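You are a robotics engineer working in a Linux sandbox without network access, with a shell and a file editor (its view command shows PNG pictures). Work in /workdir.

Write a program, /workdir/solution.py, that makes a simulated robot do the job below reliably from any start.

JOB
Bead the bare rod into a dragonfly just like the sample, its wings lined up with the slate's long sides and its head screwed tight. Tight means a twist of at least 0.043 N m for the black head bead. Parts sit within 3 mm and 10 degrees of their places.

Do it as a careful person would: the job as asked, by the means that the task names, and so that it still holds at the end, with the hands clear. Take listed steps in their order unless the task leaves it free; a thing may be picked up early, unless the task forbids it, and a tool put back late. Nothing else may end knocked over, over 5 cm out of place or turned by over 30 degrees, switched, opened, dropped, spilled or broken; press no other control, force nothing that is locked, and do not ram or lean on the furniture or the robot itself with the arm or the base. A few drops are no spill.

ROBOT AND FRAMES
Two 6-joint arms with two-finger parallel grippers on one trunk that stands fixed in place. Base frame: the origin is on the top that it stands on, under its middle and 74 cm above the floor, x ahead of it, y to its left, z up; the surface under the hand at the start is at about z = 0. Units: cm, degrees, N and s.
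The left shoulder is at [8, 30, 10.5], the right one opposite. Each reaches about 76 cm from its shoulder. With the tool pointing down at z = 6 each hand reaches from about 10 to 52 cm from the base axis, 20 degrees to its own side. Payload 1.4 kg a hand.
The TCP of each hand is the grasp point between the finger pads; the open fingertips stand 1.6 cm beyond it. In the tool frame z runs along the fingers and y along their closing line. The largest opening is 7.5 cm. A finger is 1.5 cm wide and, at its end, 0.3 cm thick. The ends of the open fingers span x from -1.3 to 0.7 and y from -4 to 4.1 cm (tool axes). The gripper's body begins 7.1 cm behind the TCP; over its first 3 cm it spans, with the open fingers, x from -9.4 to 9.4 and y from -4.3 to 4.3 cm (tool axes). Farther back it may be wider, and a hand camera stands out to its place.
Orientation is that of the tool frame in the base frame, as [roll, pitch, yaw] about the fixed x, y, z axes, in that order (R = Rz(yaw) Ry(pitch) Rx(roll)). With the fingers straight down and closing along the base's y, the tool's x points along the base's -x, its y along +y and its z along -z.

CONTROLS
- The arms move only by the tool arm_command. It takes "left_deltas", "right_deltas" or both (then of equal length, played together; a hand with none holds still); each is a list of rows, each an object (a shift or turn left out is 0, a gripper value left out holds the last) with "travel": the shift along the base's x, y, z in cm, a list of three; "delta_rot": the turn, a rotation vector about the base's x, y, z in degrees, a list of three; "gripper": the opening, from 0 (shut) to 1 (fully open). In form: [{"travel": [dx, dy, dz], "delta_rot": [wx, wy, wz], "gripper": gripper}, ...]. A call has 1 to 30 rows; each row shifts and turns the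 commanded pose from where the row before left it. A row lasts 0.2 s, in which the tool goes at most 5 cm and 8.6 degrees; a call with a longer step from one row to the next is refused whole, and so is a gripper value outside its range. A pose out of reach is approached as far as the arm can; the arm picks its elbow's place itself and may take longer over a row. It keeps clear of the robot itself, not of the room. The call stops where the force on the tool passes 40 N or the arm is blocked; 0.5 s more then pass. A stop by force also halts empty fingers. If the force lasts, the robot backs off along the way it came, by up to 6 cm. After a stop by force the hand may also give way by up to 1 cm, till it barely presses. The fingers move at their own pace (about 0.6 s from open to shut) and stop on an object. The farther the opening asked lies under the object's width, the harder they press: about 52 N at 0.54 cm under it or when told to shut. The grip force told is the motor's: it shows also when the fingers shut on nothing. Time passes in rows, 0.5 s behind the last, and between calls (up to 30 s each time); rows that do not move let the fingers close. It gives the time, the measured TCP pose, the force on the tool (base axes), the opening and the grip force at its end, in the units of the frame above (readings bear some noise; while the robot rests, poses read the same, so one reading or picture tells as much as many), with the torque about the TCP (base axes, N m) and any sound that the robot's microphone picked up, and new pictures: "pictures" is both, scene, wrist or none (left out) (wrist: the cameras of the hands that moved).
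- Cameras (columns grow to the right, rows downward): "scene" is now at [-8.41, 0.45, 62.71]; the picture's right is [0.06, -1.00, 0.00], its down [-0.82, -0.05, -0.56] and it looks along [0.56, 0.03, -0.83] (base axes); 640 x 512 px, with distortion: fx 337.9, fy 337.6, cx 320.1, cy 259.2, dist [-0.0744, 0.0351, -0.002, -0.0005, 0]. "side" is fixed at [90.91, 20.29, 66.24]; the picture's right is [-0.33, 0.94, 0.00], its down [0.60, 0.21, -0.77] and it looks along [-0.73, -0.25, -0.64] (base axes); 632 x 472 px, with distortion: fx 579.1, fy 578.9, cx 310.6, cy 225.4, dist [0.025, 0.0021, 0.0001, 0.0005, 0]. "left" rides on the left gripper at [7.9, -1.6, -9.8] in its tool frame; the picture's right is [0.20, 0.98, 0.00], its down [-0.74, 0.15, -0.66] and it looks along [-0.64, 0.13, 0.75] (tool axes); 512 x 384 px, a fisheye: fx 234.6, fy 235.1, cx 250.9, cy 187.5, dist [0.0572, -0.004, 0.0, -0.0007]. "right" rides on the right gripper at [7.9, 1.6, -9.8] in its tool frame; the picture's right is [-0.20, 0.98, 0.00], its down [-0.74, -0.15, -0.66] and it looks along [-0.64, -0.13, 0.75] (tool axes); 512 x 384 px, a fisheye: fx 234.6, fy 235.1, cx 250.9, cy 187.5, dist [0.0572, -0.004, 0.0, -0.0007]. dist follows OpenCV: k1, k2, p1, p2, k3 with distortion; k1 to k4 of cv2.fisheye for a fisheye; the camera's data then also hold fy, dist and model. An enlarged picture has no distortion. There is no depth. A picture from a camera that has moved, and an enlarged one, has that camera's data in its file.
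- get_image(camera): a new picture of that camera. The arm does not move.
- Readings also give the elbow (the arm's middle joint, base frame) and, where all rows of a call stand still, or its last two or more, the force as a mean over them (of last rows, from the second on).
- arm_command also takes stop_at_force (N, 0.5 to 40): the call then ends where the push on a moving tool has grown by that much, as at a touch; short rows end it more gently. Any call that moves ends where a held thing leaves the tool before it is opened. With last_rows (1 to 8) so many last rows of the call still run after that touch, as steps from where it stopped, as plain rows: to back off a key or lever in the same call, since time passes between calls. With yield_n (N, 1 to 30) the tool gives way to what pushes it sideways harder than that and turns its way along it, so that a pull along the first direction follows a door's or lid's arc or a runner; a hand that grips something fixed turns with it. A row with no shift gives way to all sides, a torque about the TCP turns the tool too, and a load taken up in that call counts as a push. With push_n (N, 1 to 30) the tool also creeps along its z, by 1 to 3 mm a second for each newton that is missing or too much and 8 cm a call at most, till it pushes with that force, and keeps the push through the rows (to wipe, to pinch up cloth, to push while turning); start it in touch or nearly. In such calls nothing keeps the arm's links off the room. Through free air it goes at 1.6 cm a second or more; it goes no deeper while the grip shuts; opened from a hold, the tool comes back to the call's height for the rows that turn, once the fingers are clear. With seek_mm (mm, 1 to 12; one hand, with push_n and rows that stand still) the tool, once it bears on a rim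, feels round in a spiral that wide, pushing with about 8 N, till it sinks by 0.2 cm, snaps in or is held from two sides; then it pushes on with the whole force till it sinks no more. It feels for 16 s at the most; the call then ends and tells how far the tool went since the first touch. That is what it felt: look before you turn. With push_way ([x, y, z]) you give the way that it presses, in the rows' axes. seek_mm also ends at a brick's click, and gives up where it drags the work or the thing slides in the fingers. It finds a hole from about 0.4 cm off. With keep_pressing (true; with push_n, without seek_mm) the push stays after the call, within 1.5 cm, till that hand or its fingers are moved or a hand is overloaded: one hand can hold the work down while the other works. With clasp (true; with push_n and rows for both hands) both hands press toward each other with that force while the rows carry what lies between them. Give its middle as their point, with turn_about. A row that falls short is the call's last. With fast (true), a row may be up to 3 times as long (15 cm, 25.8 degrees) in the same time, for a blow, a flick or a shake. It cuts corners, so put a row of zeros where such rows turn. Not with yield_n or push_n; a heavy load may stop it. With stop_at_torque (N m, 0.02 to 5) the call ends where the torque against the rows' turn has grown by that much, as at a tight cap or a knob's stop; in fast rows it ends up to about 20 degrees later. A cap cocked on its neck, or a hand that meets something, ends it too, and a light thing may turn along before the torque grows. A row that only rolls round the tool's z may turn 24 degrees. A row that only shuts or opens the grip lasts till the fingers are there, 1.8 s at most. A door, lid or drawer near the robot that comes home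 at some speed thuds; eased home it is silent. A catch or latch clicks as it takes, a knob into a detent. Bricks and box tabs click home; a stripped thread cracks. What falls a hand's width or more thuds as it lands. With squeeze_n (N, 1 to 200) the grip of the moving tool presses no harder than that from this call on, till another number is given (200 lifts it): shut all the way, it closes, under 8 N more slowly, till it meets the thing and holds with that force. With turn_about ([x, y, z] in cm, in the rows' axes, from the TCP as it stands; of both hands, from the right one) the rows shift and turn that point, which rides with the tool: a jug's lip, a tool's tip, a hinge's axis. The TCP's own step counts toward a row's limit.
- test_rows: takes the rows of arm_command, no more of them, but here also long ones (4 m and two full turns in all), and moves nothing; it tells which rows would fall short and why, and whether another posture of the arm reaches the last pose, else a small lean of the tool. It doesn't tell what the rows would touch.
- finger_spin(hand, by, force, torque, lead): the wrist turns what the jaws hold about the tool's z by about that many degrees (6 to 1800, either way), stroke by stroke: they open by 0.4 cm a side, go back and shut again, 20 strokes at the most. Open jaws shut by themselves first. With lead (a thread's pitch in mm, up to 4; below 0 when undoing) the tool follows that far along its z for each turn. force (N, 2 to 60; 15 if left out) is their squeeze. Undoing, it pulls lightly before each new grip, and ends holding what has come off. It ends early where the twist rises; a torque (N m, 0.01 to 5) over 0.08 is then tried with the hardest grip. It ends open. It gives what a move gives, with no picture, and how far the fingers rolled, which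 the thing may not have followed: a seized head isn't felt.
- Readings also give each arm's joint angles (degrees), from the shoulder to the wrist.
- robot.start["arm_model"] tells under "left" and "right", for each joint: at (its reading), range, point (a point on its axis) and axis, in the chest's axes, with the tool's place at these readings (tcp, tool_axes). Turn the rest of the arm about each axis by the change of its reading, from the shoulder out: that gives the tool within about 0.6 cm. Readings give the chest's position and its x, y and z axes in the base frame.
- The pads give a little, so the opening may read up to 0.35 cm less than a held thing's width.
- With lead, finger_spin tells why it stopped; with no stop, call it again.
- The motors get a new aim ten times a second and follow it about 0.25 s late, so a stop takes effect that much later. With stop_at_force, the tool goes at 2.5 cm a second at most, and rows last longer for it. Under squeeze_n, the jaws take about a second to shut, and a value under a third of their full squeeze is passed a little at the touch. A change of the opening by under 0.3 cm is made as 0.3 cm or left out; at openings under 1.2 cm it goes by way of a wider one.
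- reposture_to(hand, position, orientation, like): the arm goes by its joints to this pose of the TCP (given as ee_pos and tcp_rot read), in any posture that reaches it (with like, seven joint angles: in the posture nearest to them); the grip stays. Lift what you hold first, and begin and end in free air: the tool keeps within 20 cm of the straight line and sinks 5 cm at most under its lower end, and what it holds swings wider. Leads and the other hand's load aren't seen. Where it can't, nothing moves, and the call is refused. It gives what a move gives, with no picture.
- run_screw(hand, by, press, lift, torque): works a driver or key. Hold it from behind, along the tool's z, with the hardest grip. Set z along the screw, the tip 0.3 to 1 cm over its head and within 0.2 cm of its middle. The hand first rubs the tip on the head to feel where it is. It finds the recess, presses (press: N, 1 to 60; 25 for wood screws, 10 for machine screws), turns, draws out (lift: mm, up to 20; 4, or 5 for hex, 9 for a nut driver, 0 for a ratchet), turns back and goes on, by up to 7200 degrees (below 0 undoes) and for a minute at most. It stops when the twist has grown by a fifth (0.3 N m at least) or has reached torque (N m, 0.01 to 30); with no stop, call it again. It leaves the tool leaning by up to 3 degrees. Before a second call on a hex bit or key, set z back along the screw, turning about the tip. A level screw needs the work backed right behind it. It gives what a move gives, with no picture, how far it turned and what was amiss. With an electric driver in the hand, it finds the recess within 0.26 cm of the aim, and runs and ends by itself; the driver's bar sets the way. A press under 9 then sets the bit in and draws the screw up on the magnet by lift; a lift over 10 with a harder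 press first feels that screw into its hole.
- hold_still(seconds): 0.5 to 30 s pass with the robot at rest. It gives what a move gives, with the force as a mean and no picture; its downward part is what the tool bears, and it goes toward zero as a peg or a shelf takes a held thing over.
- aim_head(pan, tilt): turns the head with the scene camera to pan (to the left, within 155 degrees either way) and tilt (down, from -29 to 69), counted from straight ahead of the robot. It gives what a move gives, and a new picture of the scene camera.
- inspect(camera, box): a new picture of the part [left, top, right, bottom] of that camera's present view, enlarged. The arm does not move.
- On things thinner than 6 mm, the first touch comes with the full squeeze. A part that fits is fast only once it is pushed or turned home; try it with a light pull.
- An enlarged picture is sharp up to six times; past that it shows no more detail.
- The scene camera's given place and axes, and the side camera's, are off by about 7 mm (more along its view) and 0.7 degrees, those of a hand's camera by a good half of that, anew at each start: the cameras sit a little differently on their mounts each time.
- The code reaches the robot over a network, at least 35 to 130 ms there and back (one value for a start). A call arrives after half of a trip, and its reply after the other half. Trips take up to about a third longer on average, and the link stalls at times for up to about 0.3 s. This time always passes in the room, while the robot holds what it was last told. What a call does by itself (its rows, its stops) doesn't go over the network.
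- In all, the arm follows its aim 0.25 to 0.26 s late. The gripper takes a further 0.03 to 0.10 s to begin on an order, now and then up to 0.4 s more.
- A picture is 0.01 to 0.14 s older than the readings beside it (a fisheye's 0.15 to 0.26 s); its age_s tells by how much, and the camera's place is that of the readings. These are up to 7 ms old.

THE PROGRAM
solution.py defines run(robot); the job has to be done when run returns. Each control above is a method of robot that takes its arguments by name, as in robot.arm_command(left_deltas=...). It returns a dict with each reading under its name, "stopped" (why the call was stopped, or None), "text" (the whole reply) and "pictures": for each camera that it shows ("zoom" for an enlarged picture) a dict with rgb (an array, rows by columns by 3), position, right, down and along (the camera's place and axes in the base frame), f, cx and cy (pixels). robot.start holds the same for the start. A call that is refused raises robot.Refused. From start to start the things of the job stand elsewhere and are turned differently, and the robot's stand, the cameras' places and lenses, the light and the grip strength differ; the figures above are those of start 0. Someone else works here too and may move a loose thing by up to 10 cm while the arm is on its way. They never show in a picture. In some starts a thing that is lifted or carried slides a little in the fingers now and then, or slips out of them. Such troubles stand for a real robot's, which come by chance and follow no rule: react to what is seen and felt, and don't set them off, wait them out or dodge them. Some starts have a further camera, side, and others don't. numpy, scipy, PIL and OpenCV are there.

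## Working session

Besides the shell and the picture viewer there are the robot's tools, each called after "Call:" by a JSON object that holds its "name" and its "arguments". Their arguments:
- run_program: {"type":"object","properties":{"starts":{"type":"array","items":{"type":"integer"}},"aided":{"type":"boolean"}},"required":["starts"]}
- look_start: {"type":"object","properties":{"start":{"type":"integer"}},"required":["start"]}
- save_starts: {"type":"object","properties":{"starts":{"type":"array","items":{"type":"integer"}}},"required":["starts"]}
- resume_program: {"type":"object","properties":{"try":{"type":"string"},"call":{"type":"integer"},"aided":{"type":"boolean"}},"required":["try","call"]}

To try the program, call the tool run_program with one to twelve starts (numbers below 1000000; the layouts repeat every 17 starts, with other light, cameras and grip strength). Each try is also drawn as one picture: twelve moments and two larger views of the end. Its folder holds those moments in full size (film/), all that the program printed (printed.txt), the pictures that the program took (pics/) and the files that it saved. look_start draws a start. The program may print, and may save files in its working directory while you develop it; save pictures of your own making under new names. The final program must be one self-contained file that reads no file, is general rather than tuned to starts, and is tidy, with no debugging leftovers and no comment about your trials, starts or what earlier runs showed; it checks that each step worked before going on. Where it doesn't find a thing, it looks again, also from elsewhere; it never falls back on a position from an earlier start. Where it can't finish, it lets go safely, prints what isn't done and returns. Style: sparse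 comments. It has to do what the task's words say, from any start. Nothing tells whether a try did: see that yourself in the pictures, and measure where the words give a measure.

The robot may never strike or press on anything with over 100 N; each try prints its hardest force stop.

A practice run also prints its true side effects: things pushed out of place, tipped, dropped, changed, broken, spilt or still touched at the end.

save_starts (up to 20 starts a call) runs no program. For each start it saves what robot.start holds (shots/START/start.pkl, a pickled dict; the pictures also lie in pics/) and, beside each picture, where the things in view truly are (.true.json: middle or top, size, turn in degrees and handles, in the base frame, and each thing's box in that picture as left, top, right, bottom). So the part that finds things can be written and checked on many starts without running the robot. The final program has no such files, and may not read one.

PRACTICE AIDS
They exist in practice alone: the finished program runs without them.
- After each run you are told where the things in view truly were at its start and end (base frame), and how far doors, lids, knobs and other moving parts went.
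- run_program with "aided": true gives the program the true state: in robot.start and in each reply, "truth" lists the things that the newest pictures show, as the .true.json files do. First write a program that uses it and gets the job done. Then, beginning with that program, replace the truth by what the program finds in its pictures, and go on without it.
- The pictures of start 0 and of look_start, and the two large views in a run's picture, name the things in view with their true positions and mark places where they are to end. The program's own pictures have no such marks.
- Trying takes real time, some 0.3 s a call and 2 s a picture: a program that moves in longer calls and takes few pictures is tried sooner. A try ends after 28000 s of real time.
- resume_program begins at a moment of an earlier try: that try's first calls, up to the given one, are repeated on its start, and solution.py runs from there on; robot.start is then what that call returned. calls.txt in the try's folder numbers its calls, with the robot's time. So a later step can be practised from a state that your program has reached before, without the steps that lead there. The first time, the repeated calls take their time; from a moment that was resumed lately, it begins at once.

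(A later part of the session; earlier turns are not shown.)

```bash
cd /workdir && ls && wc -l src/*.py && cat src/a_geom.py src/c_arm.py
```

```text
__pycache__
an1.py
an2.py
an3.py
an4.py
an5.py
an6.py
an7.py
an8.py
build.py
dbg.py
dev0.py
ed.py
exp
fake.py
fits.py
kin0.py
lay.py
lib.py
mont.py
mos.py
pics
plot.py
runs
shots
show.py
sim.py
sim2.py
solution.py
src
start0
t1.py
t10.py
t11.py
t12.py
t13.py
t14.py
t15.py
t16.py
t17.py
t18.py
t2.py
t20.py
t21.py
t22.py
t23.py
t24.py
t25.py
t3.py
t4.py
t5.py
t6.py
t7.py
t8.py
t9.py
v
  137 src/a_geom.py
  392 src/b_vision.py
  253 src/c_arm.py
  203 src/d_survey.py
   98 src/e_room.py
  133 src/f_bench.py
  238 src/g_grasp.py
  179 src/h_thread.py
  193 src/i_finish.py
   92 src/j_run.py
 1918 total
"""Threads beads and wings on the bare rod as on the sample, and screws the head on."""
from copy import copy
from dataclasses import dataclass

import cv2
import numpy as np
from scipy.optimize import least_squares
from scipy.sparse.csgraph import dijkstra
from scipy.spatial.distance import cdist
from scipy.spatial.transform import Rotation

# ---------------------------------------------------------------- geometry (cm, degrees)

X, Y, Z = np.eye(3)
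norm = np.linalg.norm


def unit(v):
    v = np.asarray(v, float)
    return v / (norm(v, axis=-1, keepdims=True) + 1e-12)


def turn(vector):
    return Rotation.from_rotvec(vector, degrees=True).as_matrix()


def turn_of(matrix):
    return Rotation.from_matrix(matrix).as_rotvec(degrees=True)


def turn_between(a, b):
    return turn(unit(np.cross(a, b)) * angle(a, b))


def angle(a, b):
    return np.degrees(np.arccos(np.clip(np.sum(unit(a) * unit(b), -1), -1, 1)))


def bearing(v):
    return np.degrees(np.arctan2(v[1], v[0]))


def heading(degrees):
    return np.array([np.cos(np.radians(degrees)), np.sin(np.radians(degrees)), 0])


def wrap(degrees, period=360):
    return (degrees + period / 2) % period - period / 2


def attitude(azimuth, tilt, roll=0):
    """Tool axes for fingers that lean forward by tilt, toward azimuth."""
    return turn(Z * azimuth) @ turn(-Y * tilt) @ np.diag([-1., 1, -1]) @ turn(Z * roll)


@dataclass
class Pose:
    p: np.ndarray
    R: np.ndarray

    def __matmul__(self, other):
        return Pose(self.out(other.p), self.R @ other.R)

    def out(self, points):
        return np.asarray(points) @ self.R.T + self.p

    def into(self, points):
        return (np.asarray(points) - self.p) @ self.R

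    def inverse(self):
        return Pose(-self.p @ self.R, self.R.T)

    def shifted(self, by):
        return Pose(self.p + by, self.R)

    def turned(self, R, about):
        return Pose(about + R @ (self.p - about), R @ self.R)


class Chain:
    """Kinematics of one arm, for many postures at once."""
    USED = [0, 1, 3, 4, 5, 6]

    def __init__(self, model, chest):
        self.at = np.array(model['at'])[self.USED]
        self.low, self.high = np.array(model['range'], float)[self.USED].T + [[3], [-3]]
        self.low[2] = 22
        self.points = chest.out(np.array(model['point'])[self.USED])
        self.axes = unit(np.array(model['axis'])[self.USED]) @ chest.R.T
        self.skews = np.array([np.cross(np.eye(3), a) for a in self.axes])
        self.tool = chest @ Pose(np.array(model['tcp']), turn(turn_of(np.array(model['tool_axes']).T)))
        self.base = self.points[0]

    def adjusted(self, errors):
        """The chain with offsets on its six joints and on its place."""
        chain, shift = copy(self), errors[6:]
        chain.at, chain.points, chain.tool = self.at - errors[:6], self.points + shift, self.tool.shifted(shift)
        return chain

    def forward(self, q):
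        """Tool places, tool axes, joint places and joint axes."""
        a = np.radians(np.atleast_2d(q) - self.at)[:, :, None, None]
        steps = np.eye(3) + np.sin(a) * self.skews + (1 - np.cos(a)) * (self.skews @ self.skews)
        R, t = np.tile(np.eye(3), (len(a), 1, 1)), np.zeros((len(a), 3))
        joints, axes = [], []
        for i in range(6):
            joints.append(R @ self.points[i] + t)
            axes.append(R @ self.axes[i])
            R = R @ steps[:, i]
            t = joints[-1] - R @ self.points[i]
        return R @ self.tool.p + t, R @ self.tool.R, np.stack(joints, 1), np.stack(axes, 1)

    def pose(self, q):
        p, R, _, _ = self.forward(q)
        return Pose(p[0], R[0])

    def solve(self, poses, seed=None, tolerance=0.05):
        """Joint angles for each pose, and whether they reach it."""
        goal_p, goal_R = np.array([g.p for g in poses]), np.array([g.R for g in poses])
        q = np.zeros((len(poses), 6)) + ([0, 35, 75, 40, 90, 0] if seed is None else seed)
        if seed is None:
            wrists = goal_p + goal_R @ self.tool.into(self.points[5]) - self.base
            q[:, 0] = self.at[0] + self.axes[0, 2] * bearing(wrists.T)
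        left, busy = np.zeros(len(q)), np.arange(len(q))
        for _ in range(30):
            p, R, joints, axes = self.forward(q[busy])
            error = np.hstack([goal_p[busy] - p, 20 * np.radians(turn_of(goal_R[busy] @ R.transpose(0, 2, 1)))])
            left[busy] = norm(error, axis=1)
            Jt = np.concatenate([np.cross(axes, p[:, None] - joints), 20 * axes], 2)
            step = np.degrees(np.linalg.solve(Jt @ Jt.transpose(0, 2, 1) + 0.2 * np.eye(6), Jt @ error[..., None]))[..., 0]
            step *= 20 / np.maximum(20, np.abs(step).max(1, keepdims=True))
            q[busy] = np.clip(q[busy] + step, self.low, self.high)
            busy = busy[left[busy] > 0.002]
            if not len(busy):
                break
        return q, left < tolerance

# ---------------------------------------------------------------- one arm

FULL_OPENING = 7.5
CORNER = np.array([0.7, 0, 1.6])  # the fingertips' lowest edge when the tool leans forward
FINGER_OUTLINE = np.array([[-0.7, 0, 0], [0, 0, 0], [0, 0.11, 0], [0, 0.16, 0.06], [0, 0.24, 0.07], [0, 0.31, 0.02],
                           [0, 0.36, -0.12]])
STICTION = np.array([0.42, 1.3, 0.72, 0.9, 0.72, 0.7])  # how far a joint's command has to lead it
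ROCKING = np.outer(np.repeat(np.linspace(1.4, 0.8, 9) * (-1) ** np.arange(9), 2), STICTION * [1, -1, 1, 1, 1, 1])
ERROR_SPREADS = np.array([1, 1, 1.2, 2, 2, 2, 1.2, 0.9, 0.5])


class Setback(Exception):
    """A step didn't work; it takes a fresh look before going on."""


class Arm:
    def __init__(self, robot, name):
        self.robot, self.name, self.side = robot, name, 1 if name == 'left' else -1
        start = robot.start
        chest = Pose(np.array(start['chest position']), np.array(start['chest axes']).T)
        self.chain = self.nominal = Chain(start['arm_model'][name], chest)
        self.sightings, self.errors = [], np.zeros(9)
        self.read(start)
        self.aim, self.aim_doubt = self.q.copy(), np.full(6, 0.3)  # where the last command would rest, friction apart
        self.lens = View(start['pictures'][name])
        self.mount = self.told.inverse() @ self.lens.pose
        self.load = None  # the part in the jaws, posed in the tool's frame
        self.rod_offset = np.zeros(3)  # from where the head camera saw the rod to where this hand sees it
        self.watching = False

    def read(self, reply):
        def value(key):
            return np.array(reply[f'{self.name}_{key}'])

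        self.told = Pose(value('ee_pos'), Rotation.from_euler('xyz', value('tcp_rot'), degrees=True).as_matrix())
        self.q = value('joint angles')[Chain.USED]
        self.width = float(value('width'))
        self.force, self.torque = value('wrist_force'), value('wrist_torque')

    @property
    def tool(self):
        return self.chain.pose(self.q) @ self.nominal.pose(self.q).inverse() @ self.told

    def solve(self, poses, seed=None):
        return self.chain.solve(poses, seed)

    def nearest(self, goal, point=CORNER, seed=None):
        """The posture for the goal; where a joint's end is in the way, the point gets there with the tool turned a little."""
        for _ in range(4):
            (seed,), (ok,) = self.solve([goal], seed)
            if ok:
                break
            R = self.chain.pose(seed).R
            goal = Pose(goal.out(point) - R @ point, R)
        return seed

    def slack(self, q):
        return np.minimum(q - self.chain.low, self.chain.high - q).min(-1)

    def bearing_of(self, point):
        return bearing(point - self.chain.base)

    def distance_of(self, point):
        return norm((point - self.chain.base)[..., :2], axis=-1)

    def learn(self, seen, known, spots=(5 * Z, -5 * Z), depth_weight=1.0):
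        """Fits the arm's errors to all that its camera has seen of things whose poses are known."""
        self.sightings += [(self.q, self.tool.into(seen.out(spot)), known.out(spot), [depth_weight]) for spot in spots]
        q, local, places, weights = map(np.array, zip(*self.sightings))
        sights = unit(local - self.mount.p)

        def misfit(errors):
            p, R, _, _ = self.nominal.adjusted(errors).forward(q)
            misses = np.einsum('nij,ni->nj', R, places - p) - local
            misses -= sights * np.sum(misses * sights, 1, keepdims=True) * (1 - weights)
            return np.r_[misses.ravel() / 0.25, errors / ERROR_SPREADS]

        self.errors = least_squares(misfit, self.errors, loss='soft_l1', f_scale=1.5).x
        self.chain = self.nominal.adjusted(self.errors)

    def play(self, postures, opening=None, **options):
        """Commands the postures, one to a row. False where a torque stop ended it."""
        postures = np.array(postures)
        for first in range(0, len(postures), 30):
            part = postures[first:first + 30]
            p, R, _, _ = self.nominal.forward(np.vstack([self.aim, part]))
            turns = turn_of(R[1:] @ R[:-1].transpose(0, 2, 1))
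            rows = [{'travel': a.tolist(), 'delta_rot': b.tolist()} for a, b in zip(np.diff(p, axis=0), turns)]
            if opening is not None:
                rows[0]['gripper'] = float(np.clip(opening / FULL_OPENING, 0, 1))
            reply = self.robot.arm_command(**{f'{self.name}_deltas': rows}, **options)
            self.read(reply)
            stopped = reply['stopped'] or 'out of reach' * ('out of reach' in reply['text'])
            self.aim_doubt += 1 if stopped else 0.005 + (0.01 * norm(part[-1] - self.aim)) ** 2
            self.aim = self.q.copy() if stopped else part[-1]
            if 'torque grew' in stopped:
                return False
            if stopped:
                raise Setback(f'the {self.name} arm was held up: {stopped}')
        return True

    def follow(self, path, speed=3.5, **options):
        """Goes through the postures at speed (cm a row), leading each joint by its friction."""
        path = np.vstack([self.q, path])
        fine = np.vstack([np.linspace(a, b, 12, endpoint=False) for a, b in zip(path, path[1:])] + [path[-1:]])
        p, R, _, _ = self.chain.forward(fine)
        turns = norm(turn_of(R[1:] @ R[:-1].transpose(0, 2, 1)), axis=1)
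        clock = np.r_[0, np.cumsum(np.maximum(norm(np.diff(p, axis=0), axis=1) / speed, turns / 5) + 1e-6)]
        count = int(np.ceil(clock[-1])) + 2
        pace = np.minimum(1, np.minimum(np.arange(count) + 1, count - np.arange(count)) / 3)
        ticks = np.cumsum(pace) / pace.sum() * clock[-1]
        rows = np.stack([np.interp(ticks, clock, column) for column in fine.T], 1)
        way = np.clip(np.diff(np.vstack([self.q, rows]), axis=0) / pace[:, None] * pace.sum() / 0.4, -1, 1)
        led = rows + way * STICTION
        arrived = self.play(self.short_steps([*led, led[-1], led[-1], rows[-1]]), **options)
        self.correct_aim(0.5, arrived & (np.abs(way[-1]) == 1))
        return arrived

    def correct_aim(self, scatter, moved=True):
        """Commands are relative, so where the joints come to rest shows how the true aim differs."""
        gain = moved * self.aim_doubt / (self.aim_doubt + scatter ** 2)
        self.aim = self.aim + gain * np.clip(self.q - self.aim, -3, 3)
        self.aim_doubt *= 1 - gain

    def short_steps(self, postures):
        p, R, _, _ = self.nominal.forward(np.vstack([self.aim, postures]))
        sizes = np.maximum(norm(np.diff(p, axis=0), axis=1) / 4.7,
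                           norm(turn_of(R[1:] @ R[:-1].transpose(0, 2, 1)), axis=1) / 8.2)
        return np.vstack([np.linspace(a, b, int(size) + 2)[1:] for a, b, size in zip([self.aim, *postures], postures, sizes)])

    def glide(self, goal, speed=1.5, **options):
        """Goes in a straight line, as far as the arm reaches."""
        start = self.tool
        twist = turn_of(goal.R @ start.R.T)
        shares = np.linspace(0, 1, int(norm(goal.p - start.p) / 2 + norm(twist) / 8) + 2)[1:]
        path, _ = self.solve([Pose(start.p + s * (goal.p - start.p), turn(s * twist) @ start.R) for s in shares], self.q)
        self.follow(path, speed, **options)

    def settle(self, goal, across, height, tries, point=CORNER):
        """Rocks the joints about their goal, less and less, so that friction can't hold them off it."""
        q = self.nearest(goal, point, self.q)
        for _ in range(tries):
            miss = goal.out(point) - self.tool.out(point)
            if norm(miss[:2]) < across and abs(miss[2]) < height and np.abs(q - self.q).max() < 2:
                break
            lag = np.outer(np.clip(0.85 - np.arange(len(ROCKING)) / 7, 0, 1), self.q - q)
            self.play(self.short_steps([*(q + lag + ROCKING), q]))
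            self.correct_aim(0.2)

    def shoulder_sweep(self, point):
        """How a point of the tool shifts for one degree of the shoulder."""
        _, _, joints, axes = self.chain.forward(self.q)
        return np.radians(np.cross(axes[0, 1], self.tool.out(point) - joints[0, 1]))

    def rise(self, point=CORNER):
        """How a point of the tool shifts while the shoulder lifts it by 1 cm."""
        sweep = self.shoulder_sweep(point)
        return sweep / sweep[2]

    def raised(self, pose, height, point=CORNER):
        """The pose from which the shoulder alone lowers the point by that height into the given one."""
        _, _, joints, axes = self.chain.forward(self.q)
        return pose.turned(turn(axes[0, 1] * height / self.shoulder_sweep(point)[2]), joints[0, 1])

    def sink(self, depth, boost=0):
        """Lowers the hand by the shoulder alone, which keeps it from straying sideways."""
        change = np.eye(6)[1] * -depth / self.shoulder_sweep(CORNER)[2]
        led = self.q + change + np.sign(change) * STICTION * (1 + boost)
        self.play(self.short_steps([led, led, led, self.q + change]))

    def sink_to(self, height):
        """Brings the fingertips to that height without rocking them."""
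        boost = -0.15
        for _ in range(4):
            depth = self.tool.out(CORNER)[2] - height
            if abs(depth) < 0.12:
                break
            self.sink(depth, boost)
            boost += 0.15 * np.sign((self.tool.out(CORNER)[2] - height) * depth)

    def press_down(self, force):
        self.play([self.aim] * 12, push_n=force, push_way=[0, 0, -1], keep_pressing=True)
        self.aim_doubt += 4

    def grip(self, opening, squeeze=200):
        self.play([self.aim] * 2, opening, squeeze_n=squeeze)

    def look(self, point, zoom=6):
        self.lens.pose = self.tool @ self.mount
        return enlarge(self.robot, self.name, self.lens, point, np.array([512, 512]) / zoom)

    def cover(self, middle, camera):
        """Tells which points, given from the middle of a thing in the jaws, the fingers hide from the camera."""
        tool, half = self.tool, self.width / 2
        eye = tool.into(camera)

        def hidden(offsets):
            points = middle + offsets @ tool.R
            covered = (offsets[:, 2] > 0.3) & (norm(offsets, axis=1) < 1.4) & (half < 1.25)  # between closed fingers the top is in deep shade
            for y in (-half - 0.4, -half, half, half + 0.4):
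                share = (y - points[:, 1]) / (eye[1] - points[:, 1] + 1e-9)
                x, _, z = (points + share[:, None] * (eye - points) - CORNER).T
                covered |= (share > 0) & (x < 0.1) & (z < 0.1) & (x > 1.1 * z - 1.3)
            return covered

        return hidden

    def calibrate(self):
        """Finds the camera's place on the hand from the two fingertips."""
        tips, found = [CORNER + side * self.width / 2 * Y for side in (-1, 1)], []
        for tip in tips:
            view = self.look(self.tool.out(tip))
            view.pose = self.mount
            found.append((view, find_fingertip(view, tip)))
        if any(pixel is None for _, pixel in found):
            return False

        def moved(x):
            return Pose(self.mount.p + x[:3], turn(x[3:]) @ self.mount.R)

        def misfit(x):
            for view, _ in found:
                view.pose = moved(x)
            return np.concatenate([view.pixels(tip) - pixel for tip, (view, pixel) in zip(tips, found)] + [x / 0.4])

        x = least_squares(misfit, np.zeros(6)).x
        if norm(x[:3]) > 2.3 or norm(x[3:]) > 2.5:
            return False
        self.mount = moved(x)
        return True


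def enlarge(robot, camera, lens, point, size):
    size = np.minimum(size, lens.size)
    middle = np.clip(lens.pixels(point), size / 2, lens.size - size / 2)
    box = np.r_[middle - size / 2, middle + size / 2].round().astype(int).tolist()
    return View(robot.inspect(camera=camera, box=box)['pictures']['zoom'], lens.pose)


def find_fingertip(view, tip):
    """The pixel where the pad's edge meets the end of the dark finger."""
    side = np.sign(tip[1])
    corners = view.pixels(tip + FINGER_OUTLINE * [1, side, 1])
    value, origin = view.hsv[..., 2] * 70, view.pixels(tip)
    gx, gy = cv2.Sobel(value, -1, 1, 0) / 8, cv2.Sobel(value, -1, 0, 1) / 8
    grid = np.dstack(np.meshgrid(*[np.arange(-180, 181)] * 2))
    votes = []
    for a, b in zip(corners, corners[1:]):
        normal = side * unit(b - a)[::-1] * [1, -1]
        rise = strength(np.maximum(gx * normal[0] + gy * normal[1], 0)).astype(np.float32)
        votes += [sample(rise, grid + pixel) for pixel in np.linspace(a, b, int(norm(b - a) ** 0.6) + 2)[1:-1]]
    votes = np.mean(votes, 0)
    return origin + grid.reshape(-1, 2)[votes.argmax()] if votes.max() > 0.3 else None
```

```bash
cd /workdir && cat src/e_room.py src/f_bench.py
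```

```text
# ---------------------------------------------------------------- keeping clear of things

FINGER_BALLS = np.array([(x, 0, z, r) for z, r in ((1.45, 0.16), (0.95, 0.24), (0.3, 0.35), (-0.7, 0.52), (-2.1, 0.78), (-4, 1.1))
                         for x in np.linspace(0.7 - r, 1.18 * z - 2.4 + 1.5 * r, 3)])
HAND_BALLS = np.array([(x, y, -7.5, 2.2) for x in (-1.3, -4.4, -7.5) for y in (-2.2, 0, 2.2)]
                      + [(-4.4, 0, z, 3.2) for z in (-11.5, -14.5, -17.5, -20.5)]
                      + [(-8, 0, -16.6, 2.6), (1, 0, -12.5, 1), (3.5, 0, -12, 1), (6, 0, -11.5, 1)])
LINK_RADIUS = 4.0
ARM_GAP = 1.8  # the room that the robot itself wants between its arms
TABLE = Part(Shape('table', block([300, 300, 20]), None), Pose(-10 * Z, np.eye(3)))
FIXTURES = [Part(Shape('trunk', lathe([(6, 0), (6, 75)]), None), Pose(0 * Z, np.eye(3))),
            *(Part(Shape('wall', block([300, 20, 200]), None), Pose(side * 55 * Y, np.eye(3))) for side in (1, -1))]


def finger_balls(opening):
    return np.vstack([FINGER_BALLS + np.outer(side * (opening / 2 + FINGER_BALLS[:, 3]), [0, 1, 0, 0]) for side in (1, -1)])


def body(arm, q, opening, load=None):
    """Middles and radii of balls that cover the arm in each posture; those of the fingers come first."""
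    balls = [finger_balls(opening), HAND_BALLS, [(8.9, -1.8 * arm.side, -11, 1.7)]]
    if load:
        spots = [0 * Z] + [blade.points.mean(0) * k for blade in load.shape.blades for k in (0.5, 1, 1.55)]
        balls.append(np.c_[load.pose.out(spots), np.full(len(spots), 1.1)])
    balls = np.vstack(balls)
    p, R, joints, axes = arm.chain.forward(q)
    shoulder, elbow, wrist = joints.transpose(1, 0, 2)[1:4]
    crook = elbow + 0.15 * (wrist - elbow) + 0.2 * np.cross(wrist - elbow, axes[:, 2])
    links = np.concatenate([np.linspace(shoulder, elbow, 7, axis=1)[:, 1:], np.linspace(crook, wrist, 6, axis=1)], 1)
    middles = np.concatenate([p[:, None] + balls[:, :3] @ R.transpose(0, 2, 1), links], 1)
    return middles, np.r_[balls[:, 3], np.full(links.shape[1], LINK_RADIUS)]


def distance_to(parts, points, cap=9.0):
    """From each point to the nearest of the parts."""
    flat = np.reshape(points, (-1, 3))
    nearest = np.full(len(flat), cap)
    for part in parts:
        for solid in (part.shape, *part.shape.blades):
            low, high = solid.points.min(0), solid.points.max(0)
            rounding = solid.radius if solid is part.shape and len(solid.points) > 8 else 0
            corners = part.pose.out(block(high - low) + (high + low) / 2)
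            near = np.flatnonzero(flat[:, 2] < corners[:, 2].max() + cap)
            near = near[np.abs(flat[near, 1] - corners[:, 1].mean()) < np.ptp(corners[:, 1]) / 2 + cap]
            x, y, z = (np.abs(part.pose.into(flat[near]) - (high + low) / 2) - (high - low) / 2).T
            aside = outside(x + rounding, y + rounding) - rounding
            nearest[near] = np.minimum(nearest[near], outside(aside, z))
    return nearest.reshape(np.shape(points)[:-1])


def outside(a, b):
    return np.hypot(np.maximum(a, 0), np.maximum(b, 0)) + np.minimum(np.maximum(a, b), 0)


def clearance(arm, q, opening, parts, load=None, other=None):
    """The room around the arm in each posture; other is a second arm with its posture."""
    middles, radii = body(arm, q, opening, load)
    room = (distance_to(parts, middles) - radii).min(1)
    if other:
        theirs, their_radii = body(*other, other[0].width)
        gaps = cdist(middles.reshape(-1, 3), theirs[0]) - their_radii - ARM_GAP
        room = np.minimum(room, (gaps.min(1).reshape(len(room), -1) - radii).min(1))
    return room


def find_path(arm, goal, room_at, margin, rng):
    """Postures that lead to the goal with the margin kept, except close to both ends."""
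    ends = np.array([arm.q, goal])
    end_room, vias = np.minimum(room_at(ends), margin) - 0.15, []
    for q in ends:
        pose = arm.chain.pose(q)
        back = unit((arm.chain.base - pose.p) * [1, 1, 0])
        vias += [pose.shifted(Z * up + back * out) for up in (0.5, 5, 10, 16, 23) for out in (0, 5, 12)]
    for share, reach, z, tilt in rng.uniform([-0.3, 22, 10, 30], [1.3, 58, 34, 70], (60, 4)):
        way = np.interp(share, [-0.3, 1.3], np.sort([bearing(arm.chain.pose(q).p - arm.chain.base) for q in ends]) + [-20, 20])
        vias.append(Pose(arm.chain.base * [1, 1, 0] + reach * heading(way) + Z * z, attitude(way, tilt)))
    vias = arm.chain.solve(vias)[0]
    nodes = np.vstack([ends, vias[room_at(vias) > min(margin, end_room.min() + 0.5)]])
    places = arm.chain.forward(nodes)[0]
    lengths = cdist(places, places) + 0.2 * cdist(nodes, nodes) + 3
    checked = set()
    for _ in range(250):
        _, came_from = dijkstra(lengths, indices=1, return_predecessors=True)
        if came_from[0] < 0:
            break
        path = [0]
        while path[-1] != 1:
            path.append(came_from[path[-1]])
        for a, b in sorted(set(zip(path, path[1:])) - checked):
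            q = np.linspace(nodes[a], nodes[b], int(lengths[a, b] / 1.5))
            needed = np.minimum(margin, (end_room + 0.12 * cdist(arm.chain.forward(q)[0], places[:2])).min(1))
            if np.any(room_at(q) < needed):
                lengths[a, b] = lengths[b, a] = 0
                break
            checked.add((a, b))
        else:
            return nodes[path[1:]]
    return None
# ---------------------------------------------------------------- both arms at the table


def full_name(shape):
    return 'black head bead' if shape is HEAD else f'{shape.name} {"wings" if shape.blades else "bead"}'


class Bench:
    """Knows where things are, and moves the arms among them."""

    def __init__(self, robot):
        self.robot, self.rng = robot, np.random.default_rng(0)
        self.arms = [Arm(robot, 'left'), Arm(robot, 'right')]
        self.lens = self.board = self.stand = self.sample = None
        self.order, self.done, self.parts, self.pegs = [], 0, [], []
        self.readings = []  # of the sample
        self.turned = 0

    def other(self, arm):
        return self.arms[arm is self.arms[0]]

    def tip(self, arm):
        return self.stand.p + Z * ROD_LENGTH + arm.rod_offset

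    def stack(self, arm=None):
        """All the parts in their places on the rod, as that hand or the head camera sees it."""
        return stacked(self.stand.shifted(arm.rod_offset if arm else 0), self.order)

    def floors(self):
        return [TABLE, Part(BOARD, self.board)]

    def stands(self, count=None):
        """Both slates with their rods, and what is on them once count parts are threaded."""
        things = stacked(self.sample, self.order or self.readings[0][0])
        things += self.stack()[:self.done if count is None else count]
        for slate in (self.stand, self.sample):
            things += [Part(SLATE, slate), Part(rod_shape(ROD_LENGTH), slate.shifted(Z * ROD_LENGTH))]
        return things

    def things(self, but=None, count=None):
        return FIXTURES + self.stands(count) + self.pegs + [part for part in self.parts if part is not but]

    def travel(self, arm, goal, opening=None, make_way=True):
        other, things = self.other(arm), self.floors() + self.things()

        def room_at(q):
            return clearance(arm, q, max(arm.width, opening or 0), things, arm.load, (other, other.q))

        blocked = make_way and clearance(arm, goal, arm.width, [], arm.load, (other, other.q))[0] < 2.5
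        for margin in () if blocked else (3, 2) if make_way else (3, 2, 1):
            path = find_path(arm, goal, room_at, margin, self.rng)
            if path is not None:
                arm.watching, arm.rod_offset = False, np.zeros(3)
                arm.follow(path, 2.5 if arm.load else 3.5, opening=opening)
                return
        if not make_way:
            raise Setback(f'the {arm.name} arm has no free way')
        self.park(other)
        self.travel(arm, goal, opening, make_way=False)

    def park(self, arm):
        goal = arm.chain.solve([Pose(arm.chain.base + [16, 3 * arm.side, 18], attitude(10 * arm.side, 50))])[0][0]
        if self.stand is None:
            arm.follow([goal])
        elif np.abs(goal - arm.q).max() > 4:
            self.travel(arm, goal, make_way=False)

    def park_both(self):
        for arm in sorted(self.arms, key=lambda a: -a.tool.p[2]):
            self.park(arm)

    def survey(self):
        """Finds everything anew with the head camera."""
        self.park_both()
        for pan, tilt in ((0, 56), (14, 52), (-14, 60)):
            lens = View(self.robot.aim_head(pan=pan, tilt=tilt)['pictures']['scene'])
            view = mosaic(self.robot, lens, 31)
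            board = find_board(view)
            slates = find_slates(view, board) if board else []
            if len(slates) == 2:
                break
        else:
            raise Setback('the board with its two slates was not found')
        lens.pose = view.pose
        self.lens, self.board, (self.stand, self.sample) = lens, board, slates
        if not self.order:
            self.readings.append(read_stack(view, self.sample))
        self.parts = find_parts(view, board, self.stands(), SHAPES.values())
        self.pegs = find_pegs(view, board, self.parts)

    def look_at_stand(self):
        """An enlarged picture of the stand, whose pose is found anew in it."""
        self.park_both()
        middle = self.stand.p + Z * ROD_LENGTH / 2
        view = enlarge(self.robot, 'scene', self.lens, middle, np.array([25, 21]) * self.lens.scale_at(middle))
        pose, score = fit_slate(view, search(view, SLATE, self.stand, 2, count=1)[0])
        if score < 0.25:
            raise Setback('the stand is not where it was')
        self.stand = pose
        return view

    def move_to_see(self, point, skip=0):
        """Brings a hand's camera to a free place that faces the point, and gives that arm."""
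        options = []
        for arm in self.arms:
            ways = [(arm.bearing_of(point) + swing, tilt, distance)
                    for swing in (0, -25, 25) for tilt in (15, 25, 5) for distance in (22, 28)]
            poses = [Pose(point, attitude(way, tilt)) @ Pose(distance * unit([0.2, 0, -1]), np.eye(3)) for way, tilt, distance in ways]
            q, ok = arm.solve([pose.shifted(-pose.R @ arm.mount.p) for pose in poses])
            ok &= clearance(arm, q, FULL_OPENING, self.floors() + self.things()) > 2.5
            options += [(k + abs(arm.distance_of(point) - 45), arm, q[k]) for k in np.flatnonzero(ok)]
        if len(options) <= skip:
            return None
        _, arm, goal = sorted(options, key=lambda option: option[0])[skip]
        self.travel(arm, goal, FULL_OPENING)
        return arm


    def search_by_hand(self, shape):
        """Looks where the head camera doesn't see: behind the stands first, then all over the table."""
        spots = [slate.p * [1, 1, 0] + k * unit((slate.p - self.lens.pose.p) * [1, 1, 0])
                 for k in (13, 7) for slate in (self.sample, self.stand)]
        spots += [np.array([x, y, 0.]) for x in (30, 48, 66, 14) for y in (-36, -18, 0, 18, 36)]
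        for spot in spots:
            arm = self.move_to_see(spot)
            if arm:
                found = find_parts(arm.look(spot, 2), self.board, self.stands(), rivals(shape))
                found = [part for part in found if part.shape is shape and part.score > 0.55
                         and distance_to(self.things(), part.pose.p) > 0.3]
                if found:
                    self.parts.append(Part(shape, found[0].pose, surveyed=False))
                    return
        raise Setback(f'no {full_name(shape)} was found')
```

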